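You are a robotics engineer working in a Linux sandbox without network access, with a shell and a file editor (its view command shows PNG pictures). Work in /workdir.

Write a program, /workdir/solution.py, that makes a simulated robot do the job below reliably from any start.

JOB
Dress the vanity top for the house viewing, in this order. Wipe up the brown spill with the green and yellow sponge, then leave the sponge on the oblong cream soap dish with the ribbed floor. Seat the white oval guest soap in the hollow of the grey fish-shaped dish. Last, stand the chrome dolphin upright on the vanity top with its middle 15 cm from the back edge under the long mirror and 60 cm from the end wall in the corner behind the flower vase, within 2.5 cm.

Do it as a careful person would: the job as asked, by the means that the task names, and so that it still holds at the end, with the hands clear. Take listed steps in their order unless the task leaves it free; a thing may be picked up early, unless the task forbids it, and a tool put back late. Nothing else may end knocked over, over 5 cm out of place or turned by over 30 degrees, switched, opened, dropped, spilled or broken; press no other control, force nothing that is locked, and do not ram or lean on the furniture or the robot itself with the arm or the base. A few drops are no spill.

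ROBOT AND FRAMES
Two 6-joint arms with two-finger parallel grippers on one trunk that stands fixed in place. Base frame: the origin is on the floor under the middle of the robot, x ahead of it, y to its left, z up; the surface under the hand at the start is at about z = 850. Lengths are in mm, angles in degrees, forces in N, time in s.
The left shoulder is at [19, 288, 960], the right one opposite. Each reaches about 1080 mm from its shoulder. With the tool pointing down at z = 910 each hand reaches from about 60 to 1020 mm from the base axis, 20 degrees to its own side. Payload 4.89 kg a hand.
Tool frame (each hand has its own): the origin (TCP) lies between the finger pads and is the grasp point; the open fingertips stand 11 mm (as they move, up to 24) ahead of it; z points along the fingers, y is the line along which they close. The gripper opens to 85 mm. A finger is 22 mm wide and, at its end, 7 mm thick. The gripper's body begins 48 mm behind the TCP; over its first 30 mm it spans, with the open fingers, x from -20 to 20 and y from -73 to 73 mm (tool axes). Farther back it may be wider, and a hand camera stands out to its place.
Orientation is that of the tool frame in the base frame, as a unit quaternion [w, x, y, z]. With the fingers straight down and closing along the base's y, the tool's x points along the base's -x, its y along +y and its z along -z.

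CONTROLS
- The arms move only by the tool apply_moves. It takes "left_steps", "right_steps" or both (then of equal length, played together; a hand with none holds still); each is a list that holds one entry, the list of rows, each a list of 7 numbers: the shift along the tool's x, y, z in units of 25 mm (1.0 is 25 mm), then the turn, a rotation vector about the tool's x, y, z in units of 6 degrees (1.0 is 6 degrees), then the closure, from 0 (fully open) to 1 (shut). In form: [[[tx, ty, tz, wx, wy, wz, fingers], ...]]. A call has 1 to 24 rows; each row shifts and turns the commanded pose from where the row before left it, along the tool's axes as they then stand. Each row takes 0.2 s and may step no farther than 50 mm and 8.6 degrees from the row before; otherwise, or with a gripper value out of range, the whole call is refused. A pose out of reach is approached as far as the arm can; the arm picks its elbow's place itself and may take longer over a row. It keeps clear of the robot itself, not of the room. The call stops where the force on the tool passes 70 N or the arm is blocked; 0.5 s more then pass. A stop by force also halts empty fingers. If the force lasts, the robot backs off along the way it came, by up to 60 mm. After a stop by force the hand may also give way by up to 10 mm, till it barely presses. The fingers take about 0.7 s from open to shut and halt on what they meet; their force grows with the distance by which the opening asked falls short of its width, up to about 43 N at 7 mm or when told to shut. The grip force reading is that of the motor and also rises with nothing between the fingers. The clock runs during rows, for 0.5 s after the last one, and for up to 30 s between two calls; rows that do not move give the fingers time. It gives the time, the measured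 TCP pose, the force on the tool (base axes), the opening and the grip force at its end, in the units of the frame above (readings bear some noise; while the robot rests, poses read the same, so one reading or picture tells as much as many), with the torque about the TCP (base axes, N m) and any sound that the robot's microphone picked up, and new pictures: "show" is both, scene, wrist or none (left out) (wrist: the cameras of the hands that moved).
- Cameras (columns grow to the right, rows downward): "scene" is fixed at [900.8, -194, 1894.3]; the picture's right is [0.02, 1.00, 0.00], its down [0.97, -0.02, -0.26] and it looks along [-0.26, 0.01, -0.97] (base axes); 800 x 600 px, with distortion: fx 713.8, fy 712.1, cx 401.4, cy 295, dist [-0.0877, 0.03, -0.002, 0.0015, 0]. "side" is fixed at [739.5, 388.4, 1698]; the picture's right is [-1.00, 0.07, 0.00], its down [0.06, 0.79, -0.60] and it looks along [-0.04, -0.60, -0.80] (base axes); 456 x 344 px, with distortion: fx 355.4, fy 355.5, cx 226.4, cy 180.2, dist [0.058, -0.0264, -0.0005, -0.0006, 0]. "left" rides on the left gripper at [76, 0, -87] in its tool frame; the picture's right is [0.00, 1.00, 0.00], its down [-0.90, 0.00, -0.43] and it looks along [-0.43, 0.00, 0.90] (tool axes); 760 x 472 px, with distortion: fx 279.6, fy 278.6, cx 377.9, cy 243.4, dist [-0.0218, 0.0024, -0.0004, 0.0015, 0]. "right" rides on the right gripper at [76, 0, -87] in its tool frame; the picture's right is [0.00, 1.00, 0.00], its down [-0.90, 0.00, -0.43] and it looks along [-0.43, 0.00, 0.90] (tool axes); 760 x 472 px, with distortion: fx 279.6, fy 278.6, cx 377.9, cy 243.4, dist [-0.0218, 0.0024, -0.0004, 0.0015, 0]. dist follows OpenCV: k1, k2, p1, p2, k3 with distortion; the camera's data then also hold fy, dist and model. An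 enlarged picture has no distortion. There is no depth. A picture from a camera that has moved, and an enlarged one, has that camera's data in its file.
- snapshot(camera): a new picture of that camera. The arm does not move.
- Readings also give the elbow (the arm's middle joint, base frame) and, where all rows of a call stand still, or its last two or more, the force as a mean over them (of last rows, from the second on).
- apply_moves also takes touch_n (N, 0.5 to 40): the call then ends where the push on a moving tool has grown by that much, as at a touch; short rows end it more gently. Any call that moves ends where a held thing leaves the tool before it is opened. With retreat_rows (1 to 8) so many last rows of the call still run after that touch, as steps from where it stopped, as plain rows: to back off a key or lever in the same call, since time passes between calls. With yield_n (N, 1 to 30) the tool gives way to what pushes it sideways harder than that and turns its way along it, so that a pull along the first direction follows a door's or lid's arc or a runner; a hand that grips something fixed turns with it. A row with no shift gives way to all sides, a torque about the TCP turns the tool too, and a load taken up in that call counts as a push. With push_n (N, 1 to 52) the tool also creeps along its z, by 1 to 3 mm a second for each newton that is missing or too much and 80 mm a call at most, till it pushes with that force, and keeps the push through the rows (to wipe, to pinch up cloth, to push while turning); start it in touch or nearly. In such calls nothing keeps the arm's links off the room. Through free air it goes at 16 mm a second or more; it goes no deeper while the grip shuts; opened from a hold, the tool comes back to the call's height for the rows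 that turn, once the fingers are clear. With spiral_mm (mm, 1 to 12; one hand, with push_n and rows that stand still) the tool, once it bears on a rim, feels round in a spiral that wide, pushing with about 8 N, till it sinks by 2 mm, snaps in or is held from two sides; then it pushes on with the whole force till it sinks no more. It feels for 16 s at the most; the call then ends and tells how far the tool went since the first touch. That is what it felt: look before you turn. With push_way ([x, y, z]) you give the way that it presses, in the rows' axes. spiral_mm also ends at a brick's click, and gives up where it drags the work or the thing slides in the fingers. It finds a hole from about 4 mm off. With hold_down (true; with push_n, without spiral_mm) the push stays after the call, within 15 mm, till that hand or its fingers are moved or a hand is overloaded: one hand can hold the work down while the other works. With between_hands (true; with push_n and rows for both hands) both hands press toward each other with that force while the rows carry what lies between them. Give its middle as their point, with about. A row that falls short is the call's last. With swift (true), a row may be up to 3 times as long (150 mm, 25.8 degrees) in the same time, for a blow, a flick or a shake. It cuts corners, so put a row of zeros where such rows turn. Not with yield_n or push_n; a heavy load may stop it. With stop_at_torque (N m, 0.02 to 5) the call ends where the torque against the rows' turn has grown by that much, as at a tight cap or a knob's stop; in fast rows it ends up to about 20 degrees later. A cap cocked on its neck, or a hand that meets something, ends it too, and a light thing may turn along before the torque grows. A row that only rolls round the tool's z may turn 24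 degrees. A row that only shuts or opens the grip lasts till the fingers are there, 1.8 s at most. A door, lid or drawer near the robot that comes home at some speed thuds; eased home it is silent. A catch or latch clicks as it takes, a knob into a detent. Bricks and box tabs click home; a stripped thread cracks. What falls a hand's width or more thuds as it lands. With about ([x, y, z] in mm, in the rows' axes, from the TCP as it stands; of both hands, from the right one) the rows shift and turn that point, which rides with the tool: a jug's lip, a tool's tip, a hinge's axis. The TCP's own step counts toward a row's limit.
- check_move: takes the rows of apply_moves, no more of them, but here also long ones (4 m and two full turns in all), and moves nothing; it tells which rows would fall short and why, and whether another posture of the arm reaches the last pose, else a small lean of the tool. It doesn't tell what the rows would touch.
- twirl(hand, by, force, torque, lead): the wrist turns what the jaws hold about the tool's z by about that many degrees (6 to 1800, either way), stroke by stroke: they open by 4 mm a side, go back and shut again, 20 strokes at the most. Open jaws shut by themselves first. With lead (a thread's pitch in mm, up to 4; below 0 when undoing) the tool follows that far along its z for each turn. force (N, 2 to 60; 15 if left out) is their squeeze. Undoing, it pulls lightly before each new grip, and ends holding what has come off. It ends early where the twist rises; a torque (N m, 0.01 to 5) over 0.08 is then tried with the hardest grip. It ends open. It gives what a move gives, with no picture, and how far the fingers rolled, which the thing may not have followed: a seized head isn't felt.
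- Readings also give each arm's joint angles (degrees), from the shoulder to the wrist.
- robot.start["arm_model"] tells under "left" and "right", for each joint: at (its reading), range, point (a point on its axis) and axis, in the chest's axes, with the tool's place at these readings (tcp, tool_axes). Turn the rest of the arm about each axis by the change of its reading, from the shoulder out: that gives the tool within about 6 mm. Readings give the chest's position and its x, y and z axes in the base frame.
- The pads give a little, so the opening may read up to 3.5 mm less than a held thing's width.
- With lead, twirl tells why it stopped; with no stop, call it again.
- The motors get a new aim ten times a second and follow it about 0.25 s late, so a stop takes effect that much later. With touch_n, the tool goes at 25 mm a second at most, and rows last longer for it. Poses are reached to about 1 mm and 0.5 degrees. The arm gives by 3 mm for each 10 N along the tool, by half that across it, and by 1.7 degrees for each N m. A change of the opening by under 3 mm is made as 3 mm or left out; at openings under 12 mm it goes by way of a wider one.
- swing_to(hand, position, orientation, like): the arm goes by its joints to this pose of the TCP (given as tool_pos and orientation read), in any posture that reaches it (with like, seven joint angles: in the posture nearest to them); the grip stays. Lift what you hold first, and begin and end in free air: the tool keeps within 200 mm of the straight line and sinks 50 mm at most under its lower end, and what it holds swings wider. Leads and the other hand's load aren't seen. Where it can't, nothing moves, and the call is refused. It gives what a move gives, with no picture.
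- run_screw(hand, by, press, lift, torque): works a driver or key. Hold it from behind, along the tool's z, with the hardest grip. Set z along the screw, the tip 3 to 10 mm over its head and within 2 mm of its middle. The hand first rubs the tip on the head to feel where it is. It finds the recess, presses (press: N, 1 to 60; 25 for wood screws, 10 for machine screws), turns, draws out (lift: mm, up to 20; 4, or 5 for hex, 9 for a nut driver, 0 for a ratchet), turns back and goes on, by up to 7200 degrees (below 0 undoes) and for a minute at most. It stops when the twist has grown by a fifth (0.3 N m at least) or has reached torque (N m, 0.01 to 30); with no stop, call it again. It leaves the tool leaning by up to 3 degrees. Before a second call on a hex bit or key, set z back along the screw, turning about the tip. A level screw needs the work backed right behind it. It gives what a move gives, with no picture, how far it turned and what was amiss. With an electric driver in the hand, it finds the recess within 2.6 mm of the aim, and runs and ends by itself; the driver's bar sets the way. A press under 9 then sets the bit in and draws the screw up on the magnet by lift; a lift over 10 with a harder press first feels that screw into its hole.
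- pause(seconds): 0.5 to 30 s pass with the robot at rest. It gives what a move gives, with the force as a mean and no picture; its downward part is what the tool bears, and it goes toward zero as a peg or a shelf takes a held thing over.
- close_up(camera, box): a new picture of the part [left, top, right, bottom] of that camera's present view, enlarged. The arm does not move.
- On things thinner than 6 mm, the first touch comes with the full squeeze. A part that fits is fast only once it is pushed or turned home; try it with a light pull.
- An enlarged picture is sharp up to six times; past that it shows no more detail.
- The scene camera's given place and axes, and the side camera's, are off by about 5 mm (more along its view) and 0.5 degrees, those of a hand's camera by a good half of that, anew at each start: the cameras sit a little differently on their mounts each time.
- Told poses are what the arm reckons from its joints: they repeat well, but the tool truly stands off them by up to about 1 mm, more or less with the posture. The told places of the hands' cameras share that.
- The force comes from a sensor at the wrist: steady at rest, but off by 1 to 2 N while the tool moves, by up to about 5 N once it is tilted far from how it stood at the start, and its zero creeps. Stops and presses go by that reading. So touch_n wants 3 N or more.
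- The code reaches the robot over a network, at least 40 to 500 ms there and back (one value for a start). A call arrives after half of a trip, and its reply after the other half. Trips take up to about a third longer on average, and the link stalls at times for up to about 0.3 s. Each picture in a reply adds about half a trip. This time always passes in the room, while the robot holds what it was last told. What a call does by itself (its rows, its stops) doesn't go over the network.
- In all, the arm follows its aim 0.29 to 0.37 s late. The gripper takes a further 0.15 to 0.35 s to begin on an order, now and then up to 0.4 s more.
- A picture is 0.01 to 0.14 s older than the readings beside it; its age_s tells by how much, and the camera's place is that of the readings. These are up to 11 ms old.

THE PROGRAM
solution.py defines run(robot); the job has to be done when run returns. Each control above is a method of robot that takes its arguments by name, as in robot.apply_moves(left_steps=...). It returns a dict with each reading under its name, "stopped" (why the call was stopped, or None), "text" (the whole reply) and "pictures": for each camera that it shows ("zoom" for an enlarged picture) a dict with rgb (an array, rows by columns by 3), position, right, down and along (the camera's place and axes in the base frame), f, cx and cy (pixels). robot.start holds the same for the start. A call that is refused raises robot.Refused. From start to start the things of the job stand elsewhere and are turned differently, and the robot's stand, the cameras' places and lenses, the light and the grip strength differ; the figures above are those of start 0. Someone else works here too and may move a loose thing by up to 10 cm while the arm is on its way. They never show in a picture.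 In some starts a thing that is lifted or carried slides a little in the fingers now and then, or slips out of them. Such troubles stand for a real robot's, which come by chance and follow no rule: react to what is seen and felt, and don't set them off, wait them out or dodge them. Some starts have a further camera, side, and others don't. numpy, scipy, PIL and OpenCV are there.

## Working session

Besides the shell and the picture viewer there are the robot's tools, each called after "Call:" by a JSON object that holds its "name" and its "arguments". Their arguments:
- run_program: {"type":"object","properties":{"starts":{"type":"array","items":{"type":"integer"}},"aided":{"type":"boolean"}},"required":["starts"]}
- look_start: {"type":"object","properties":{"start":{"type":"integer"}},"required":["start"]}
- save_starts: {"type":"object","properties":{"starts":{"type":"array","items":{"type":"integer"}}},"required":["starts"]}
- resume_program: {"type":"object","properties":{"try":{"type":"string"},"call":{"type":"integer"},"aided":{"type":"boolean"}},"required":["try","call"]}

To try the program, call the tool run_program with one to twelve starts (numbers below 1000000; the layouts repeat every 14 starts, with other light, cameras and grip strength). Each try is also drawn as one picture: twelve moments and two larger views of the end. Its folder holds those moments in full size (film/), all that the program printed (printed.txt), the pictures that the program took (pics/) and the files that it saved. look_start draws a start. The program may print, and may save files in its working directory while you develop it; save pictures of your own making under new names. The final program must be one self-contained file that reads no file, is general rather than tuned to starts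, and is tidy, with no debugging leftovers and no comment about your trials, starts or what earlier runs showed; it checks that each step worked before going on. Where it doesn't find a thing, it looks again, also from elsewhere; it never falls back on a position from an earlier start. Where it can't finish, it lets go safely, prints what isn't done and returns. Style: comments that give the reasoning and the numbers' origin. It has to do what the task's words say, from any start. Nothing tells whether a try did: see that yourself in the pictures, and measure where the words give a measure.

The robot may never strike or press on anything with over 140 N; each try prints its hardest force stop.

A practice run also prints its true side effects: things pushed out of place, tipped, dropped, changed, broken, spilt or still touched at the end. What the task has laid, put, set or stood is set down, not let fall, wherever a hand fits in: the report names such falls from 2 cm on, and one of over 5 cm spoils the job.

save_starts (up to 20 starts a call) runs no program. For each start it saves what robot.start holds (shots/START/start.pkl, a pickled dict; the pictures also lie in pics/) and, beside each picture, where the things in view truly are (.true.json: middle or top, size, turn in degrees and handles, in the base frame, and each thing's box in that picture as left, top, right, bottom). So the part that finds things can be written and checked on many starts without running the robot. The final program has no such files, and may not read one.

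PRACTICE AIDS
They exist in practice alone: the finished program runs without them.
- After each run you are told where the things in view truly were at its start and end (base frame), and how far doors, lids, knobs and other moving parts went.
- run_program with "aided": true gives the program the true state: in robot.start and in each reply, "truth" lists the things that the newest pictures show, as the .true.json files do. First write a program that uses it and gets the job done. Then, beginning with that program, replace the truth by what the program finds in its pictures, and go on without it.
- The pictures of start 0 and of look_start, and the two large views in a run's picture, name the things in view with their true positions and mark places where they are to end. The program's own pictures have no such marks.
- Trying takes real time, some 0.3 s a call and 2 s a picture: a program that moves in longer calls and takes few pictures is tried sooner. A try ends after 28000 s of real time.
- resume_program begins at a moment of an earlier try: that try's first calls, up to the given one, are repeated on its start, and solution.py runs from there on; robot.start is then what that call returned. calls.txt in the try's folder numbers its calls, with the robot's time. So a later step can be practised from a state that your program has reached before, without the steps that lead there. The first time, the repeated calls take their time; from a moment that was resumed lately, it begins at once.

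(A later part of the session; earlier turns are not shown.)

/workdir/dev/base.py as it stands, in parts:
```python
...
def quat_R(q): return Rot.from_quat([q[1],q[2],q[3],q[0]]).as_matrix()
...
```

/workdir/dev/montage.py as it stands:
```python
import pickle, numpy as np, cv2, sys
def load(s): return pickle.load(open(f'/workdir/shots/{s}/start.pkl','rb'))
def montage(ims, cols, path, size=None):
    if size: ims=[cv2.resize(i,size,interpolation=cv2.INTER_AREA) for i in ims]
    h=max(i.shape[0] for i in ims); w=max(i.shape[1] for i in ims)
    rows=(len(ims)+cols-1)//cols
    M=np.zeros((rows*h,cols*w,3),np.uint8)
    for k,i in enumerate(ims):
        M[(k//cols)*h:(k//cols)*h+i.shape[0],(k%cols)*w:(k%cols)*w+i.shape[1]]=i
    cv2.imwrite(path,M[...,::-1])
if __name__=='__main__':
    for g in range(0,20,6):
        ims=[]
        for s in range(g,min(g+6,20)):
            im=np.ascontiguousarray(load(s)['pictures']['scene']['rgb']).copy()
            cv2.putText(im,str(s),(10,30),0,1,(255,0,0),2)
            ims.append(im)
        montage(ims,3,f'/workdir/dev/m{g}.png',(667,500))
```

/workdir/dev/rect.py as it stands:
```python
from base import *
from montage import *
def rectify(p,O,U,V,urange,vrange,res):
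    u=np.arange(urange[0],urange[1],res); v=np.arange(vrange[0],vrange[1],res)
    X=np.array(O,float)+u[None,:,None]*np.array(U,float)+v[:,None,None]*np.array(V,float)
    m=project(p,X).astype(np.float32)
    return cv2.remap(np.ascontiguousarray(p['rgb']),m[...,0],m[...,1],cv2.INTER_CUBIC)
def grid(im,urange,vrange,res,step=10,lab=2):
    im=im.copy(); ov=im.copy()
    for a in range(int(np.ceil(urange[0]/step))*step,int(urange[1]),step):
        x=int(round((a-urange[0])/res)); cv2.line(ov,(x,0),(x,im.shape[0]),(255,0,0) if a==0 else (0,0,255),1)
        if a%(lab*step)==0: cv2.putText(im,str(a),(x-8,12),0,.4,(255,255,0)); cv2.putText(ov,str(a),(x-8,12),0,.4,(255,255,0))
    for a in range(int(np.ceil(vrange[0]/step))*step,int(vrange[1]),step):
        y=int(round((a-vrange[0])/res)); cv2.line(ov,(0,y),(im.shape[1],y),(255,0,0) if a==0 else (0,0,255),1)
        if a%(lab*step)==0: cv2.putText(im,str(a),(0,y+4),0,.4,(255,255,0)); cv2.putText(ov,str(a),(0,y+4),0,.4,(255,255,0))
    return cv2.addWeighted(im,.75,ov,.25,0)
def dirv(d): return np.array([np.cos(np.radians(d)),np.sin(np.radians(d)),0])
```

```bash
cd /workdir; ls runs runs/006_start4 runs/006_start4/pics runs/006_start4/film; grep -h "truth\]" runs/006_start2/printed.txt | head -40; cat runs/006_start4/calls.txt | head -80
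```

```text
runs:
002_start9
003_start1
004_start0
005_start1
005_start4
006_start10
006_start11
006_start12
006_start13
006_start2
006_start3
006_start4
006_start5
006_start6
006_start7
006_start8
006_start9

runs/006_start4:
calls.txt
film
film.png
log.pkl
pics
printed.txt
solution.py

runs/006_start4/film:
00_0s.png
01_19s.png
02_25s.png
03_37s.png
04_49s.png
05_54s.png
06_69s.png
07_76s.png
08_92s.png
09_102s.png
10_108s.png
11_114s.png

runs/006_start4/pics:
000_left.json
000_left.png
000_right.json
000_right.png
000_scene.json
000_scene.png
000_side.json
000_side.png
003_left.json
003_left.png
004_right.json
004_right.png
007_right.json
007_right.png
013_right.json
013_right.png
015_right.json
015_right.png
027_right.json
027_right.png
030_right.json
030_right.png
032_right.json
032_right.png
038_right.json
038_right.png
041_right.json
041_right.png
043_right.json
043_right.png
051_right.json
051_right.png
053_right.json
053_right.png
059_right.json
059_right.png
062_right.json
062_right.png
064_right.json
064_right.png
071_right.json
071_right.png
077_right.json
077_right.png
   [truth] call 14 sponge [586.  56. 850. 145.] -> [585.  56. 878. 145.]
   [truth] call 15 sponge [585.  56. 878. 145.] -> [679. -70. 861. 140.]
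   [truth] call 16 sponge [679. -70. 861. 140.] -> [680. -70. 851. 140.]
   [truth] call 17 sponge [680. -70. 851. 140.] -> [677. -74. 850. 140.]
   [truth] call 18 sponge [677. -74. 850. 140.] -> [680. -71. 881. 140.]
   [truth] call 19 sponge [680. -71. 881. 140.] -> [760. -70. 901. 140.]
   [truth] call 21 sponge [760. -70. 901. 140.] -> [757. -24. 901. 161.]
   [truth] call 23 sponge [757. -24. 901. 161.] -> [756.  96. 880. 161.]
   [truth] call 25 sponge [756.  96. 880. 161.] -> [756.  96. 861. 161.]
   [truth] call 37 guest soap [ 831. -307.  850.   53.] -> [ 831. -307.  892.   53.]
   [truth] call 38 guest soap [ 831. -307.  892.   53.] -> [855. -54. 912.  41.]
   [truth] call 40 guest soap [855. -54. 912.  41.] -> [818. -95. 892. -49.]
   [truth] call 42 guest soap [818. -95. 892. -49.] -> [817. -95. 854. -49.]
   [truth] call 53 dolphin [ 624. -444.  850. -180.] -> [ 622. -444.  866.  180.]
   [truth] call 54 dolphin [ 622. -444.  866.  180.] -> [ 829. -450.  868.  180.]
   [truth] call 56 dolphin [ 829. -450.  868.  180.] -> [ 830. -450.  850.  180.]
1 2.2 s apply_moves
2 4.4 s apply_moves
3 4.6 s snapshot
4 4.9 s snapshot
5 8.3 s apply_moves
6 8.5 s snapshot
7 19.2 s apply_moves
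8 25.0 s apply_moves
9 26.4 s apply_moves
10 26.6 s snapshot
11 28.5 s apply_moves
12 28.7 s snapshot
13 30.9 s apply_moves
14 32.6 s apply_moves
15 34.2 s apply_moves
16 37.4 s apply_moves
17 39.1 s apply_moves
18 43.1 s apply_moves
19 44.6 s apply_moves
20 46.1 s apply_moves
21 46.3 s snapshot
22 48.7 s apply_moves
23 48.9 s snapshot
24 51.7 s apply_moves
25 51.9 s snapshot
26 54.2 s apply_moves
27 55.9 s apply_moves
28 57.3 s apply_moves
29 58.9 s apply_moves
30 59.1 s snapshot
31 62.2 s apply_moves
32 62.4 s snapshot
33 63.8 s apply_moves
34 64.0 s snapshot
35 66.4 s apply_moves
36 68.7 s apply_moves
37 70.6 s apply_moves
38 76.3 s apply_moves
39 77.9 s apply_moves
40 78.1 s snapshot
41 80.9 s apply_moves
42 81.2 s snapshot
43 84.0 s apply_moves
44 85.4 s apply_moves
45 87.0 s apply_moves
46 88.8 s apply_moves
47 89.0 s snapshot
48 91.5 s apply_moves
49 91.7 s snapshot
50 93.3 s apply_moves
51 93.6 s snapshot
52 96.8 s apply_moves
53 98.4 s apply_moves
54 99.6 s apply_moves
55 101.9 s apply_moves
56 102.1 s snapshot
57 104.2 s apply_moves
58 105.8 s apply_moves
59 107.8 s apply_moves
60 109.3 s apply_moves
61 109.5 s snapshot
62 113.5 s apply_moves
```

View /workdir/start0/pics/000_scene.png

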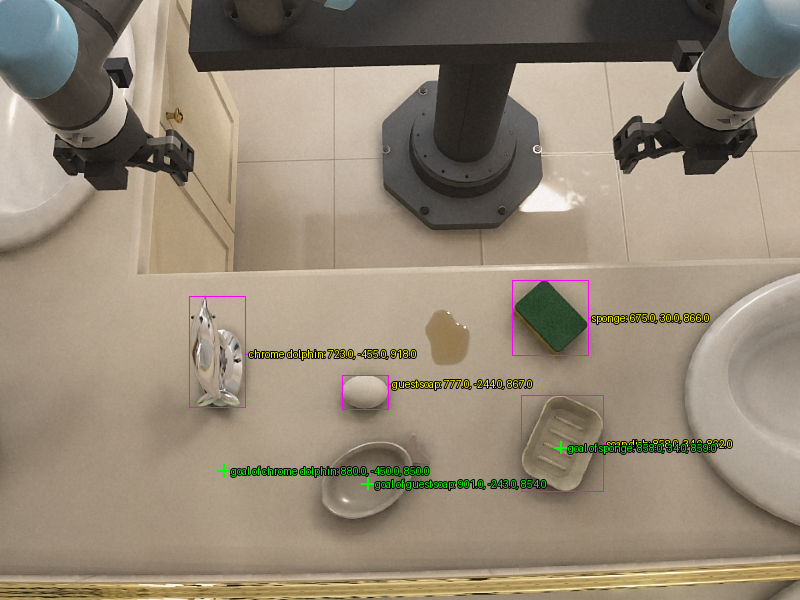

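```bash
cd /workdir/dev; cat > data.py <<'E'
import pickle, numpy as np, cv2, glob, sys
def loadlog(path):
    L=pickle.load(open(path,'rb'))
    for m,kw,r in L:
        for c,p in (r.get('pictures') or {}).items():
            if p['rgb'].ndim<3 or p['rgb'].shape[-1]!=3: p['rgb']=cv2.imdecode(p['rgb'],cv2.IMREAD_COLOR)
    return L
def pics(path):
    out=[]
    for i,(m,kw,r) in enumerate(loadlog(path)):
        for c,p in (r.get('pictures') or {}).items(): out.append((i,c,p,r))
    return out
E
python3 - <<'E'
from data import *
from montage import montage
ims=[]
for s in (2,3,4,5):
    P=pics(f'../runs/006_start{s}/log.pkl')
    P=[x for x in P if x[0]>0]
    for i,c,p,r in P[:3]:
        im=p['rgb'].copy(); cv2.putText(im,f'{s} {i} {c}',(10,30),0,1,(255,0,0),2); ims.append(im)
montage(ims,3,'a.png',(665,413))
print(P[0][2].keys(), P[0][3].keys())
print(P[0][3]['truth'])
E
```

```text
dict_keys(['position', 'right', 'down', 'along', 'f', 'cx', 'cy', 'fy', 'dist', 'model', 'age_s', 'rgb']) dict_keys(['stopped', 'text', 'taken', 'truth', 'pictures'])
[{'name': 'sponge', 'centre': [716.0, 49.0, 866.0], 'corners': [[742.0, 2.0, 853.0], [750.0, 91.0, 867.0], [690.0, 96.0, 853.0], [682.0, 7.0, 853.0]], 'top_z': 882.0}, {'name': 'soap dish', 'centre': [936.0, 6.0, 862.0], 'size': [125.0, 90.0, 24.0], 'yaw': 10.0, 'tilt': 0, 'foot_top_z': [850.0, 874.0]}, {'name': 'guest soap', 'centre': [668.0, -249.0, 867.0], 'size': [64.0, 46.0, 33.0], 'yaw': -77.0, 'tilt': 0, 'foot_top_z': [850.0, 883.0]}, {'name': 'spa dish', 'top': [942.0, -185.0, 854.0], 'size': [71.0, 49.0], 'yaw': 117.0}, {'name': 'chrome dolphin', 'centre': [818.0, -436.0, 918.0], 'size': [139.0, 64.0, 136.0], 'yaw': -180.0, 'tilt': 0, 'foot_top_z': [850.0, 986.0]}, {'name': 'vanity top', 'top': [830.0, -200.0, 850.0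], 'size': [340.0, 660.0], 'yaw': -180.0}]
```

View /workdir/dev/a.png

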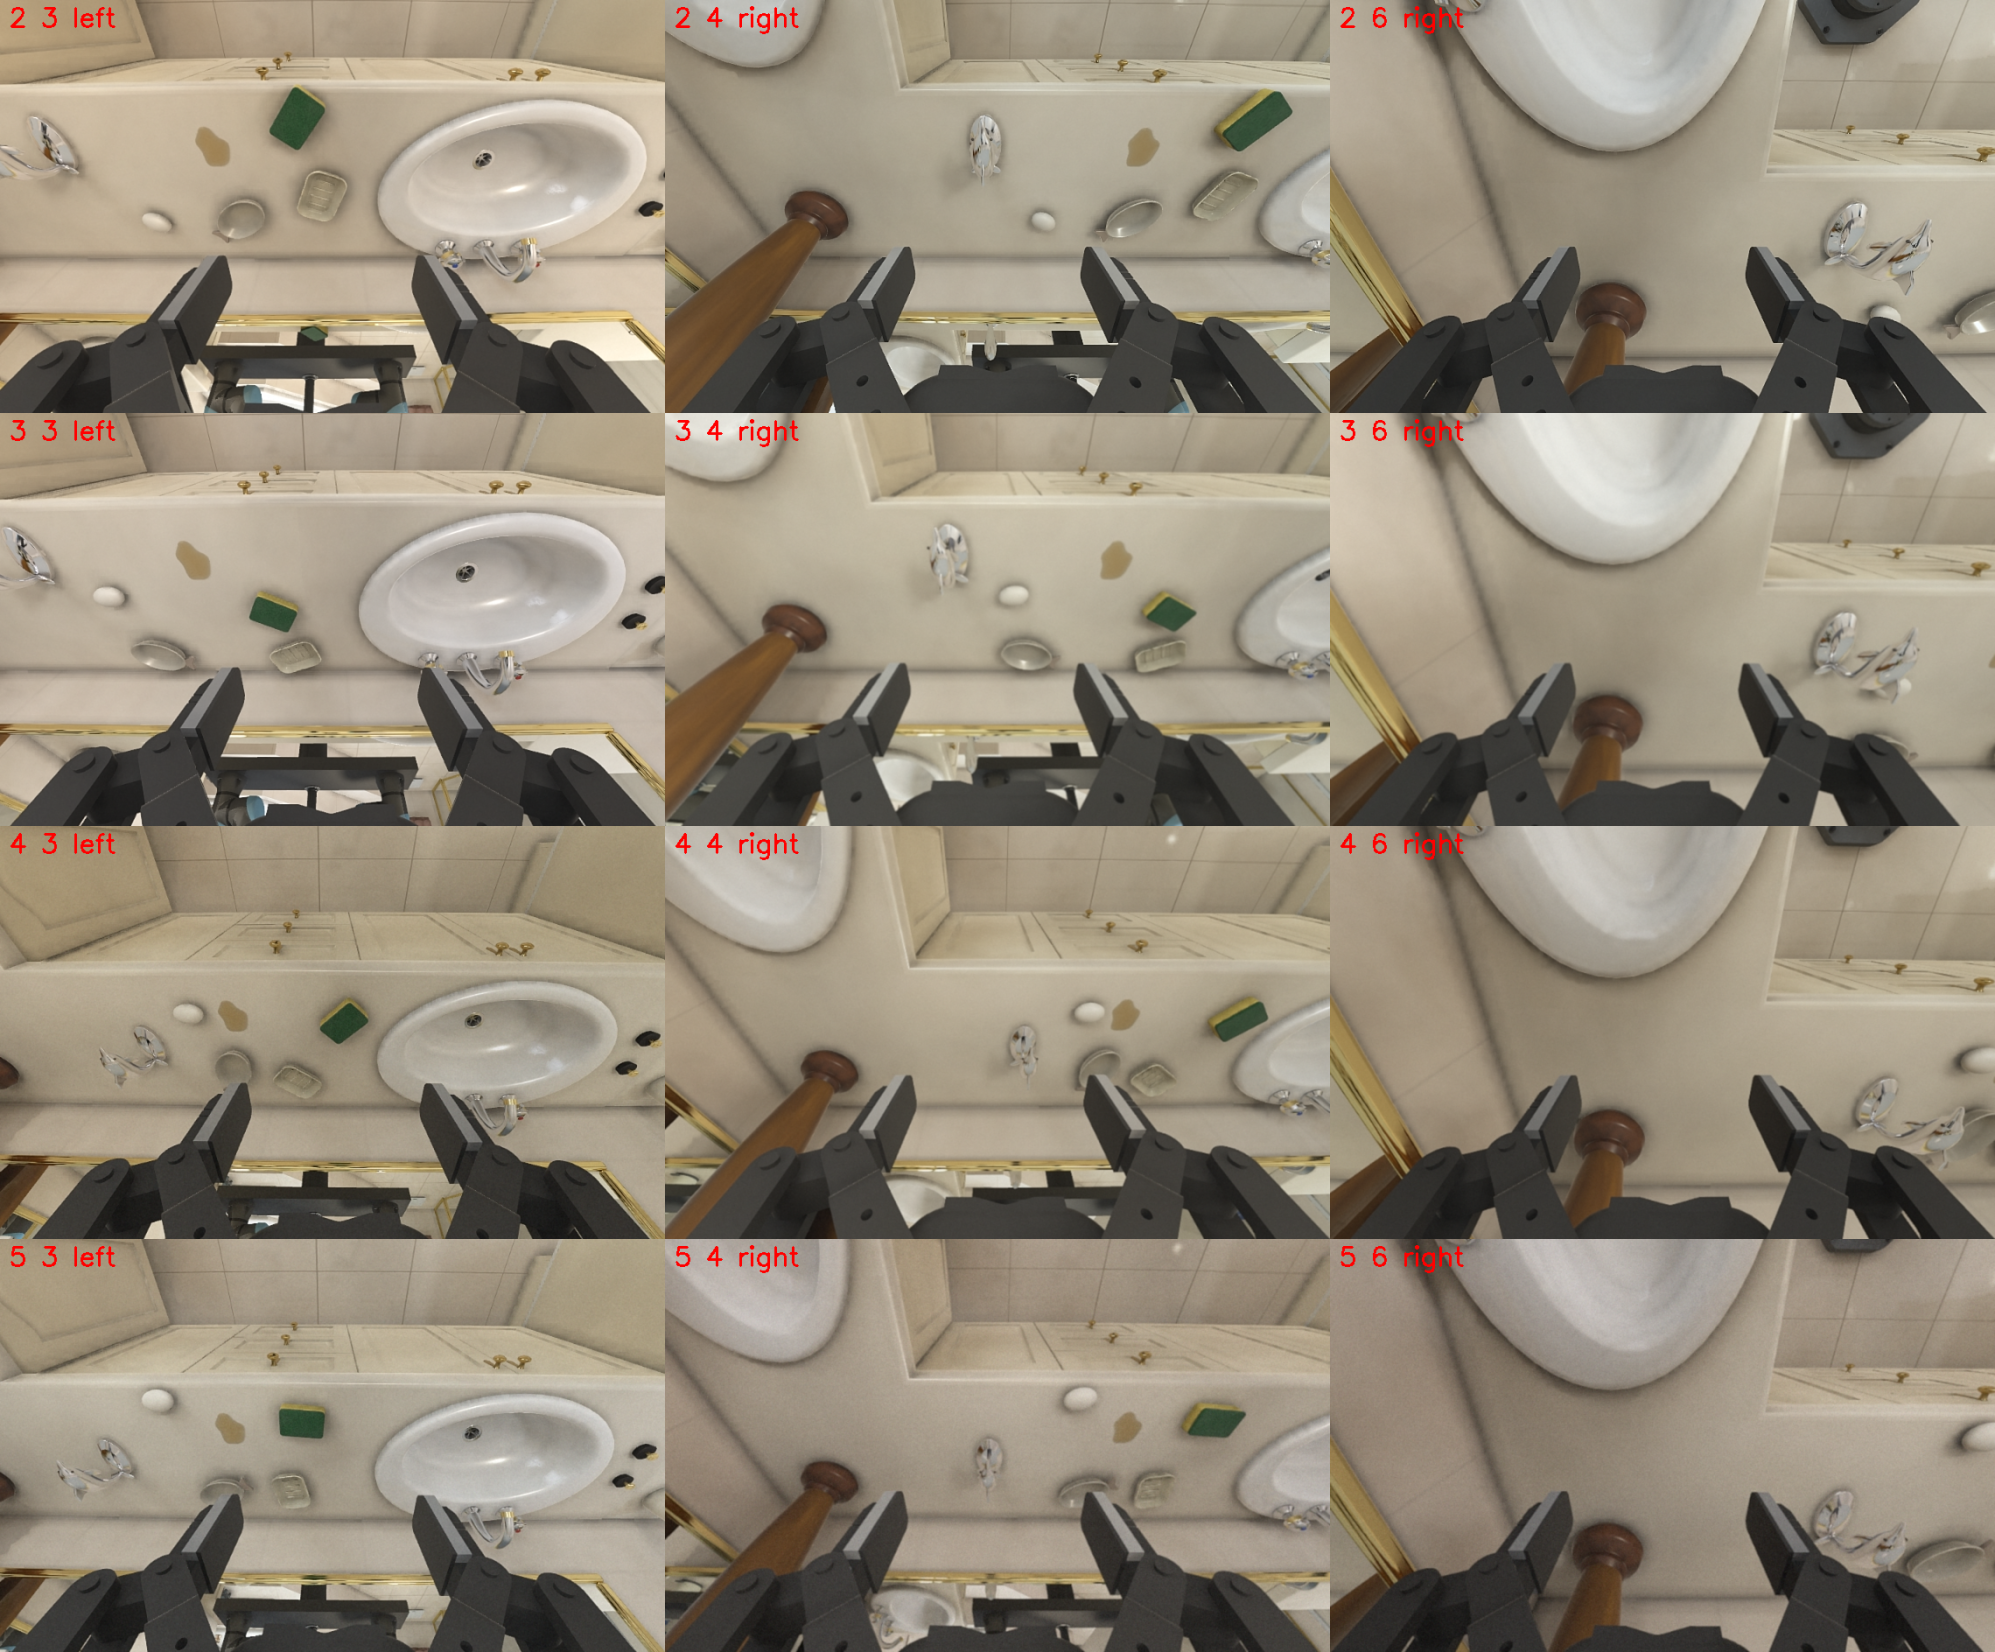

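```bash
cd /workdir/dev; python3 - <<'E'
from data import *
from montage import montage
ims=[]
for s in (7,):
    P=pics(f'../runs/006_start{s}/log.pkl')
    P=[x for x in P if x[0]>0]
    for i,c,p,r in P[3:]:
        im=p['rgb'].copy(); cv2.putText(im,f'{s} {i} {c}',(10,30),0,1,(255,0,0),2); ims.append(im)
print(len(ims))
montage(ims,3,'a.png',(665,413))
E
```

```text
15
```

View /workdir/dev/a.png

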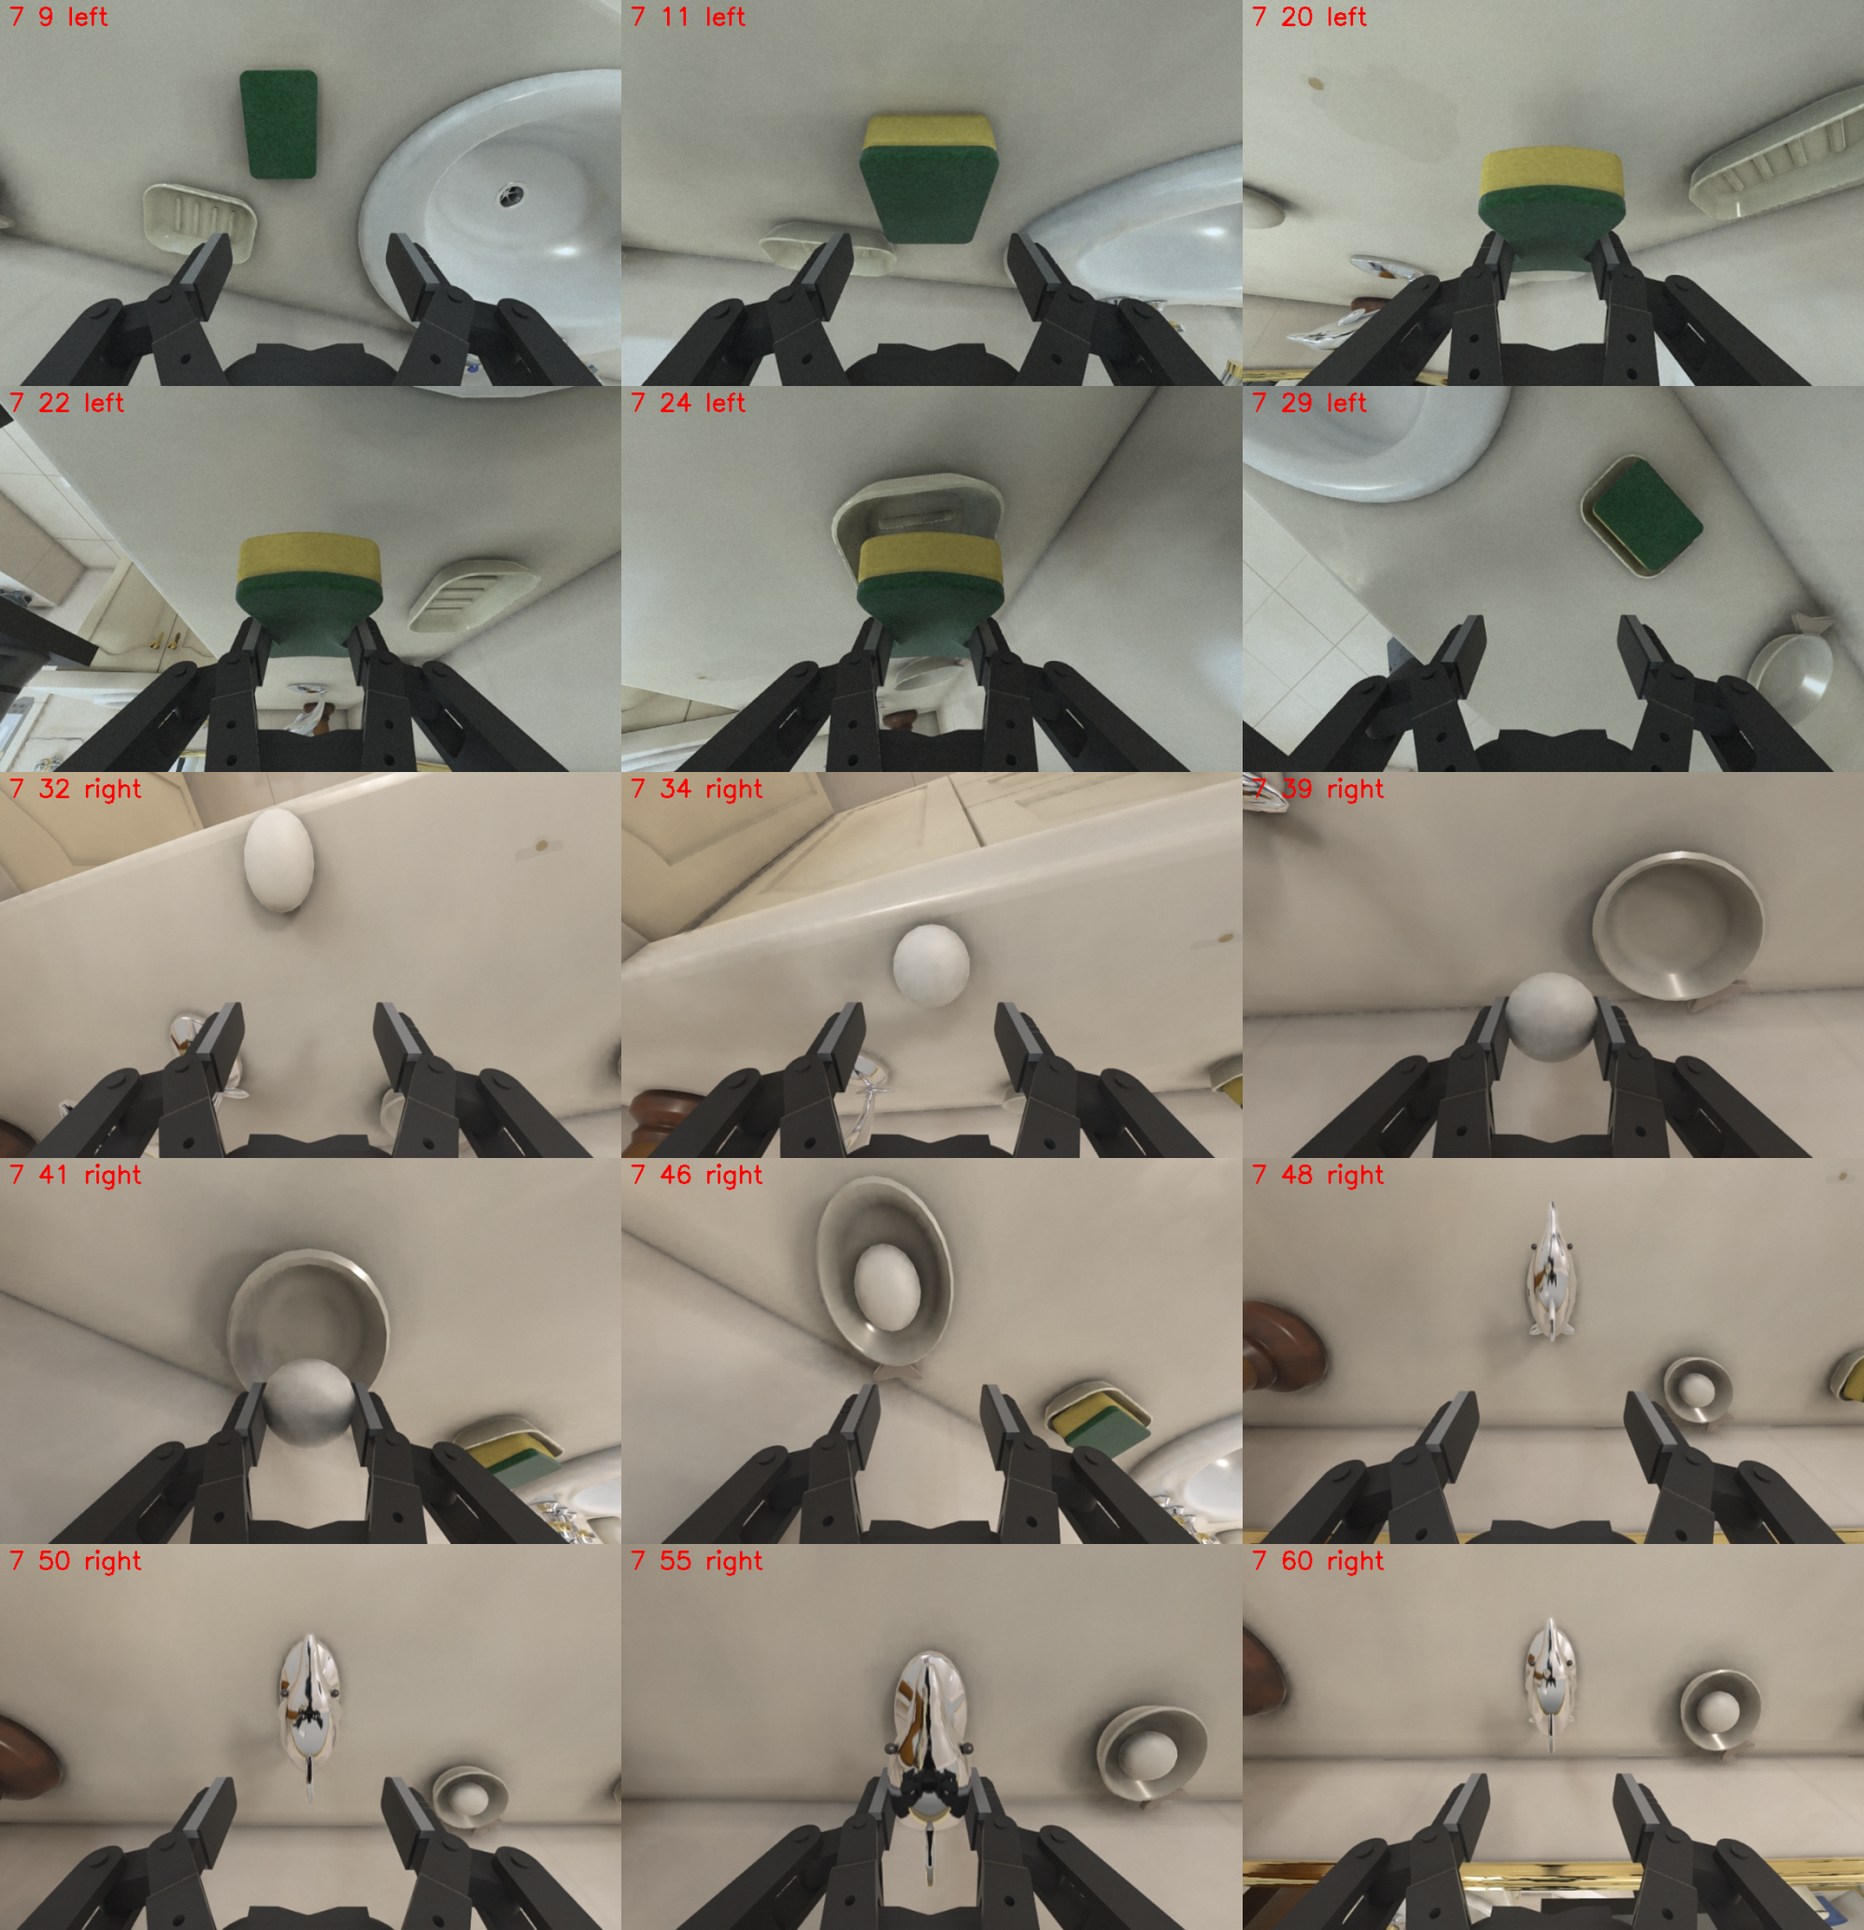

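```bash
cd /workdir/dev; cat > events.py <<'E'
import sys,pickle,numpy as np
from base import quat_R
def centre(t): return np.array(t.get('centre',t.get('top')),float)
def events(path):
    L=pickle.load(open(path,'rb')); last={}; rel={}
    for i,(m,kw,r) in enumerate(L):
        if 'left_tool_pos' in r: rd=r
        for t in r.get('truth') or []:
            n=t['name']; c=centre(t)
            held=None
            for h in('left','right'):
                p=np.array(rd[h+'_tool_pos']); R=quat_R(rd[h+'_orientation'])
                if np.linalg.norm(p-c)<60 and rd[h+'_finger_force']>3 and n in('sponge','guest soap','chrome dolphin') and rd[h+'_finger_gap']<66: held=h; loc=R.T@(c-p)
            if held:
                if n in rel and np.linalg.norm(loc-rel[n])>2.5: print('   slide',i,n,np.round(rel[n],1),np.round(loc,1),t.get('tilt'),{k:v for k,v in kw.items() if 'steps' not in k and k!='push_way'})
                rel[n]=loc
            else:
                if n in last and n not in rel and np.linalg.norm(c-last[n])>3: print('   moved',i,n,last[n],c,t.get('yaw'))
                rel.pop(n,None)
            last[n]=c
if __name__=='__main__':
    for p in sys.argv[1:]: print(p); events(p)
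E
python3 events.py ../runs/006_start*/log.pkl
```

```text
../runs/006_start10/log.pkl
   slide 14 sponge [ 0.6 -0.4 21.9] [-0.1  0.2 26.3] None {}
   slide 17 sponge [-0.1  0.  24.2] [ 0.1 -1.9 19. ] None {'push_n': 6}
   slide 18 sponge [ 0.1 -1.9 19. ] [ 0.5  0.4 26.6] None {}
../runs/006_start11/log.pkl
   slide 14 sponge [ 0.6  0.1 21.8] [-0.6 -0.1 26.5] None {}
   slide 17 sponge [ 0.2 -0.3 24.2] [-0.4 -1.9 20.1] None {'push_n': 6}
   slide 18 sponge [-0.4 -1.9 20.1] [-0.5  0.5 26.3] None {}
   slide 25 sponge [-0.   0.3 27.1] [-0.3  0.2 24. ] None {'touch_n': 3.5}
../runs/006_start12/log.pkl
   slide 14 sponge [-0.7  0.1 20.4] [-1.4  0.7 25. ] None {}
   slide 16 sponge [-1.4  0.  25.3] [-0.9 -0.3 22.8] None {'touch_n': 3}
   slide 17 sponge [-0.9 -0.3 22.8] [ 0.1 -2.2 19.6] None {'push_n': 6}
   slide 18 sponge [ 0.1 -2.2 19.6] [-1.8 -0.4 25. ] None {}
   slide 26 sponge [-0.7 -0.2 26.3] [-1.  -0.1 22.5] None {'touch_n': 3.5}
../runs/006_start13/log.pkl
   slide 15 sponge [-0.1 -0.  21.6] [-0.2 -0.3 26. ] None {}
   slide 18 sponge [-0.2 -0.8 24.5] [ 0.  -2.9 19.2] None {'push_n': 6}
   slide 19 sponge [ 0.  -2.9 19.2] [-0.1  0.3 25.8] None {}
   slide 26 sponge [-0.5  0.3 27.2] [-1.1 -0.5 23.6] None {'touch_n': 3.5}
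../runs/006_start2/log.pkl
   slide 14 sponge [ 0.5  0.1 21.9] [-0.1 -0.3 26.5] None {}
   slide 17 sponge [-0.   0.7 24.9] [ 0.3 -2.4 19.9] None {'push_n': 6}
   slide 18 sponge [ 0.3 -2.4 19.9] [-0.3 -0.1 26.2] None {}
../runs/006_start3/log.pkl
   slide 14 sponge [-2.1  0.1 20.6] [-3.9  0.8 24.3] None {}
   slide 17 sponge [-2.9 -0.2 22.7] [-2.3  2.2 21. ] None {'push_n': 6}
   slide 18 sponge [-2.3  2.2 21. ] [-3.8 -0.  24.8] None {}
   slide 25 sponge [-4.   0.1 25.1] [-3.  -0.4 22.1] None {'touch_n': 3.5}
../runs/006_start4/log.pkl
   slide 15 sponge [ 2.3  0.6 21.6] [ 4.1  1.2 25.2] None {}
   slide 17 sponge [ 3.7  0.8 25.2] [ 2.3  0.7 23.1] None {'touch_n': 3}
   slide 18 sponge [ 2.3  0.7 23.1] [-0.8 -1.7 18.1] None {'push_n': 6}
   slide 19 sponge [-0.8 -1.7 18.1] [ 3.7  1.  24.9] None {}
   slide 26 sponge [ 2.8  0.4 25.3] [ 2.2  0.6 22.6] None {'touch_n': 3.5}
../runs/006_start5/log.pkl
   slide 14 sponge [-1.7  0.1 20.7] [-2.9 -0.1 25.7] None {}
   slide 16 sponge [-2.6 -0.6 25.4] [-2.1 -0.7 22.9] None {'touch_n': 3}
   slide 17 sponge [-2.1 -0.7 22.9] [-0.5 -2.  19.8] None {'push_n': 6}
   slide 18 sponge [-0.5 -2.  19.8] [-3.2  0.2 25.6] None {}
   slide 26 sponge [-2.4  0.2 25.4] [-1.3  0.2 22.5] None {'touch_n': 3.5}
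../runs/006_start6/log.pkl
   slide 14 sponge [ 1.4 -0.4 21.4] [ 2.9 -0.  25.3] None {}
   slide 16 sponge [ 3.5 -0.1 26.2] [ 2.2 -0.7 23.6] None {'touch_n': 3}
   slide 17 sponge [ 2.2 -0.7 23.6] [ 0.3 -2.6 19.3] None {'push_n': 6}
   slide 18 sponge [ 0.3 -2.6 19.3] [ 2.8  0.1 26.3] None {}
   slide 25 sponge [ 2.1  0.3 26.6] [ 1.   0.1 23. ] None {'touch_n': 3.5}
../runs/006_start7/log.pkl
   slide 14 sponge [ 2.3  0.2 21.6] [ 4.3  0.2 25.9] None {}
   slide 17 sponge [ 3.4  0.2 23.5] [ 0.5 -3.  18.9] None {'push_n': 6}
   slide 18 sponge [ 0.5 -3.  18.9] [ 3.8 -0.1 25.8] None {}
   moved 26 soap dish [966.   7. 862.] [961.   7. 862.] 94.0
../runs/006_start8/log.pkl
   slide 14 sponge [ 1.1  0.5 20.8] [ 0.8  0.4 24.4] None {}
   slide 17 sponge [ 0.7 -0.4 23.8] [-0.2 -2.4 18.1] None {'push_n': 6}
   slide 18 sponge [-0.2 -2.4 18.1] [ 0.4  0.1 24.6] None {}
   slide 25 sponge [ 0.7  0.3 25.7] [ 0.2 -0.  22.5] None {'touch_n': 3.5}
../runs/006_start9/log.pkl
   slide 14 sponge [-0.5  0.5 21. ] [-0.3 -0.3 25.4] None {}
   slide 18 sponge [-0.4 -0.8 24.3] [-0.9  1.3 19.5] None {'push_n': 6}
   slide 19 sponge [-0.9  1.3 19.5] [-0.2 -0.7 26.2] None {}
   slide 26 sponge [-0.5 -0.3 26.6] [-0.3 -0.1 23.4] None {'touch_n': 3.5}
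```

```bash
cd /workdir/dev; python3 - <<'E'
import pickle, numpy as np, cv2
from montage import montage
for f in ('../runs/003_start1/log.pkl','../runs/004_start0/log.pkl'):
    L=pickle.load(open(f,'rb'))
    print([(n,p['rgb'].shape,np.round(p['position'])) for n,p in L])
L=pickle.load(open('../runs/003_start1/log.pkl','rb'))
ims=[]
for n,p in L:
    im=np.ascontiguousarray(p['rgb']).copy(); cv2.putText(im,n,(10,30),0,1,(255,0,0),2); ims.append(im)
montage(ims,4,'a.png',(480,340))
E
cat ../shots/1/pics/000_scene.true.json 2>/dev/null | head -c 1500 || ls ../shots/1
```

```text
[('chrome dolphin', (602, 800, 3), array([ 437., -244., 1875.])), ('soap dish', (602, 800, 3), array([ 437., -244., 1875.])), ('sponge', (602, 800, 3), array([ 437., -244., 1875.])), ('side dolphin', (347, 456, 3), array([ 667.,  415., 1624.])), ('fish', (602, 800, 3), array([ 437., -244., 1875.])), ('top', (472, 760, 3), array([ 753., -451., 1188.])), ('topz', (473, 760, 3), array([ 753., -451., 1188.])), ('s1', (472, 760, 3), array([ 710., -686., 1066.])), ('s2', (472, 760, 3), array([ 516., -451.,  938.]))]
[('pre', (472, 760, 3), array([ 601.,  -32., 1014.])), ('held', (472, 760, 3), array([600., -32., 950.])), ('lift', (472, 760, 3), array([600., -31., 981.])), ('wiped', (472, 760, 3), array([ 608., -189.,  949.])), ('after', (600, 800, 3), array([ 901., -194., 1894.])), ('overdish', (472, 760, 3), array([ 772.,   81., 1004.])), ('placed', (472, 760, 3), array([ 712.,   80., 1112.])), ('soap', (472, 760, 3), array([ 773., -319., 1016.])), ('placed', (472, 760, 3), array([ 895., -310., 1149.])), ('dolphin', (472, 760, 3), array([ 645., -455., 1069.]))]
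{"time_s": 0.0, "things": [{"name": "sponge", "centre": [706.0, -10.0, 866.0], "corners": [[681.0, -58.0, 853.0], [740.0, -52.0, 853.0], [731.0, 37.0, 879.0], [672.0, 31.0, 853.0]], "top_z": 882.0, "box": [217, 309, 283, 359]}, {"name": "soap dish", "centre": [936.0, 0.0, 862.0], "size": [125.0, 90.0, 24.0], "yaw": 32.0, "tilt": 0, "foot_top_z": [850.0, 874.0], "box": [220, 160, 292, 234]}, {"name": "guest soap", "centre": [680.0, -546.0, 867.0], "size": [64.0, 46.0, 33.0], "yaw": 56.0, "tilt": 0, "foot_top_z": [850.0, 883.0], "box": [581, 338, 621, 373]}, {"name": "spa dish", "top": [896.0, -191.0, 854.0], "size": [71.0, 49.0], "yaw": 176.0}, {"name": "chrome dolphin", "centre": [810.0, -450.0, 918.0], "size": [139.0, 64.0, 136.0], "yaw": 180.0, "tilt": 0, "foot_top_z": [850.0, 986.0], "box": [512, 225, 560, 305]}, {"name": "vanity top", "top": [780.0, -250.0, 850.0], "size": [340.0, 660.0], "yaw": 180.0}, {"name": "fish soap dish", "centre": [885.0, -191.0, 865.0], "size": [158.0, 89.0, 29.0], "yaw": 176.0, "tilt": 0, "foot_top_z": [850.0, 879.0], "box": [341, 181, 401, 274]}]}
```

View /workdir/dev/a.png

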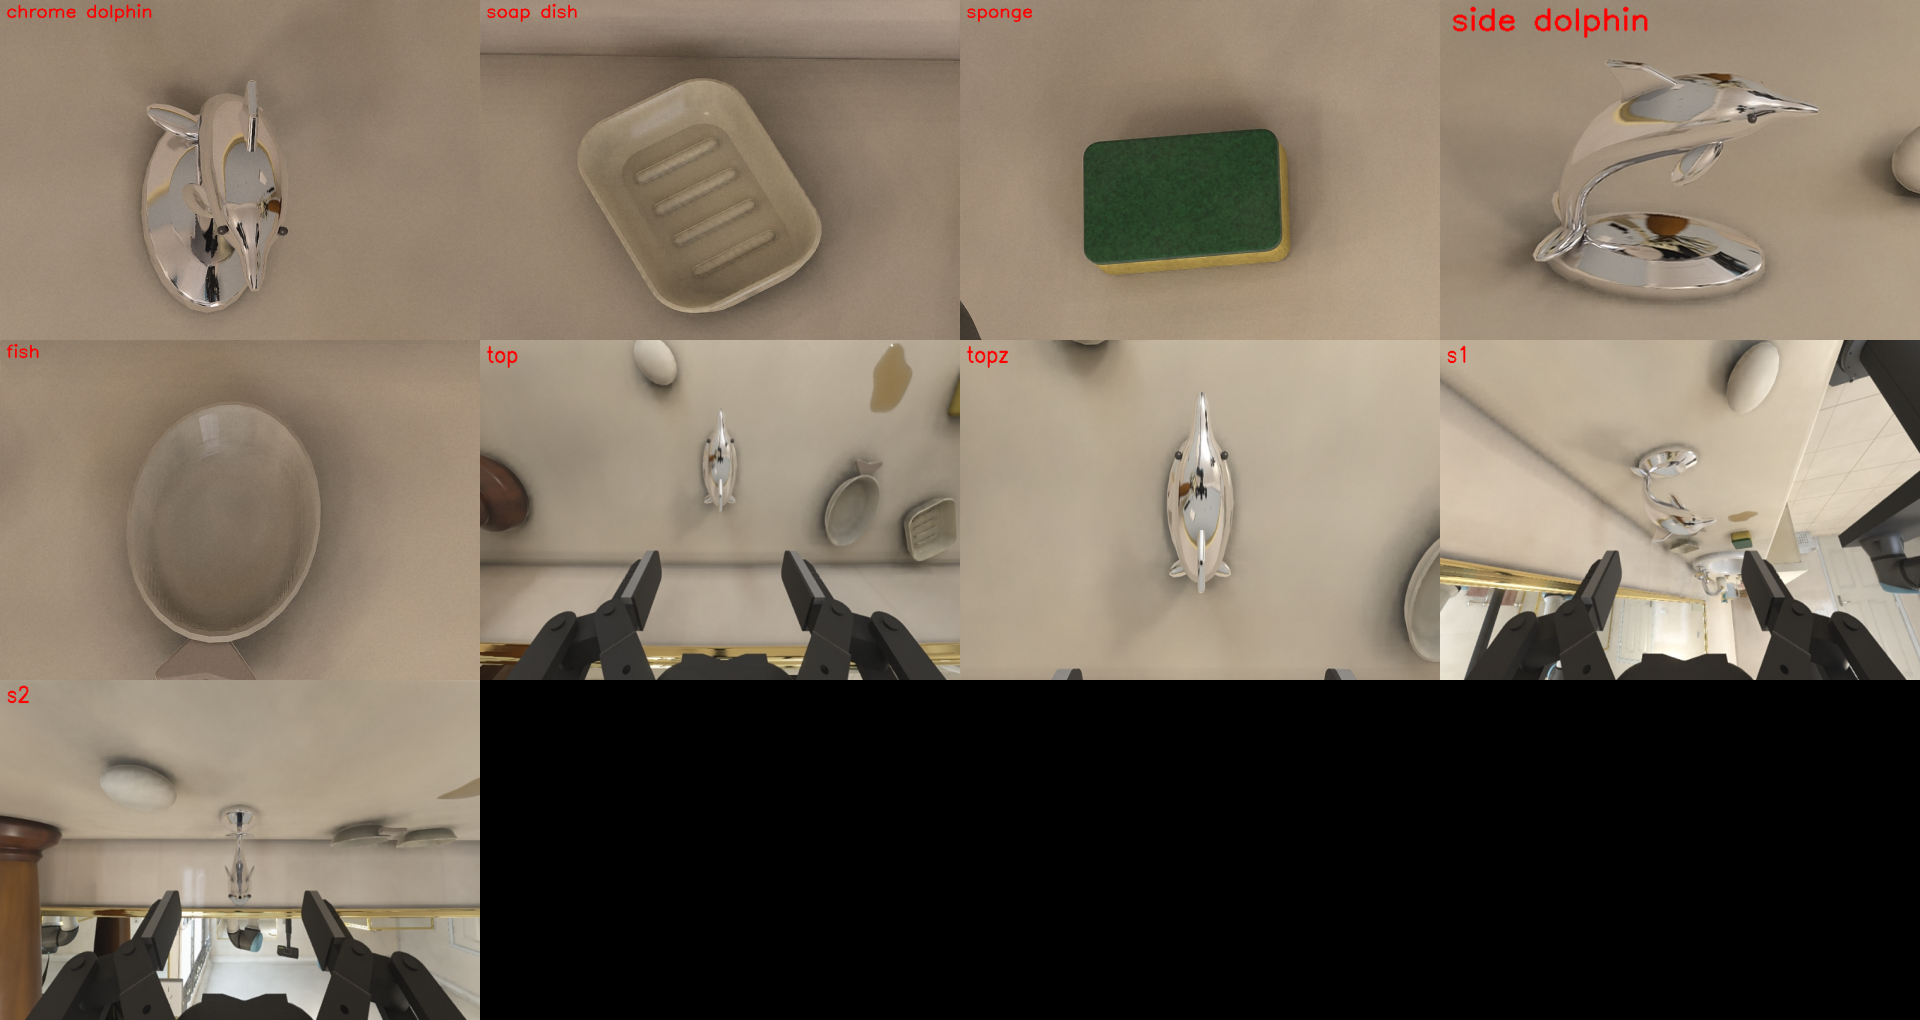

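```bash
cd /workdir/dev; python3 - <<'E'
from rect import *
L=dict(pickle.load(open('../runs/003_start1/log.pkl','rb')))
O=[810,-450,850]
ims=[]
for n in('side dolphin','s1'):
    im=rectify(L[n],O,[-1,0,0],[0,0,-1],(-100,100),(-160,30),0.22)
    ims.append(grid(im,(-100,100),(-160,30),0.22))
for z in (110,5):
    im=rectify(L['topz'],[810,-450,850+z],[-1,0,0],[0,1,0],(-100,100),(-60,60),0.22)
    ims.append(grid(im,(-100,100),(-60,60),0.22))
montage(ims,2,'a.png')
E
```

```text
(no output)
```

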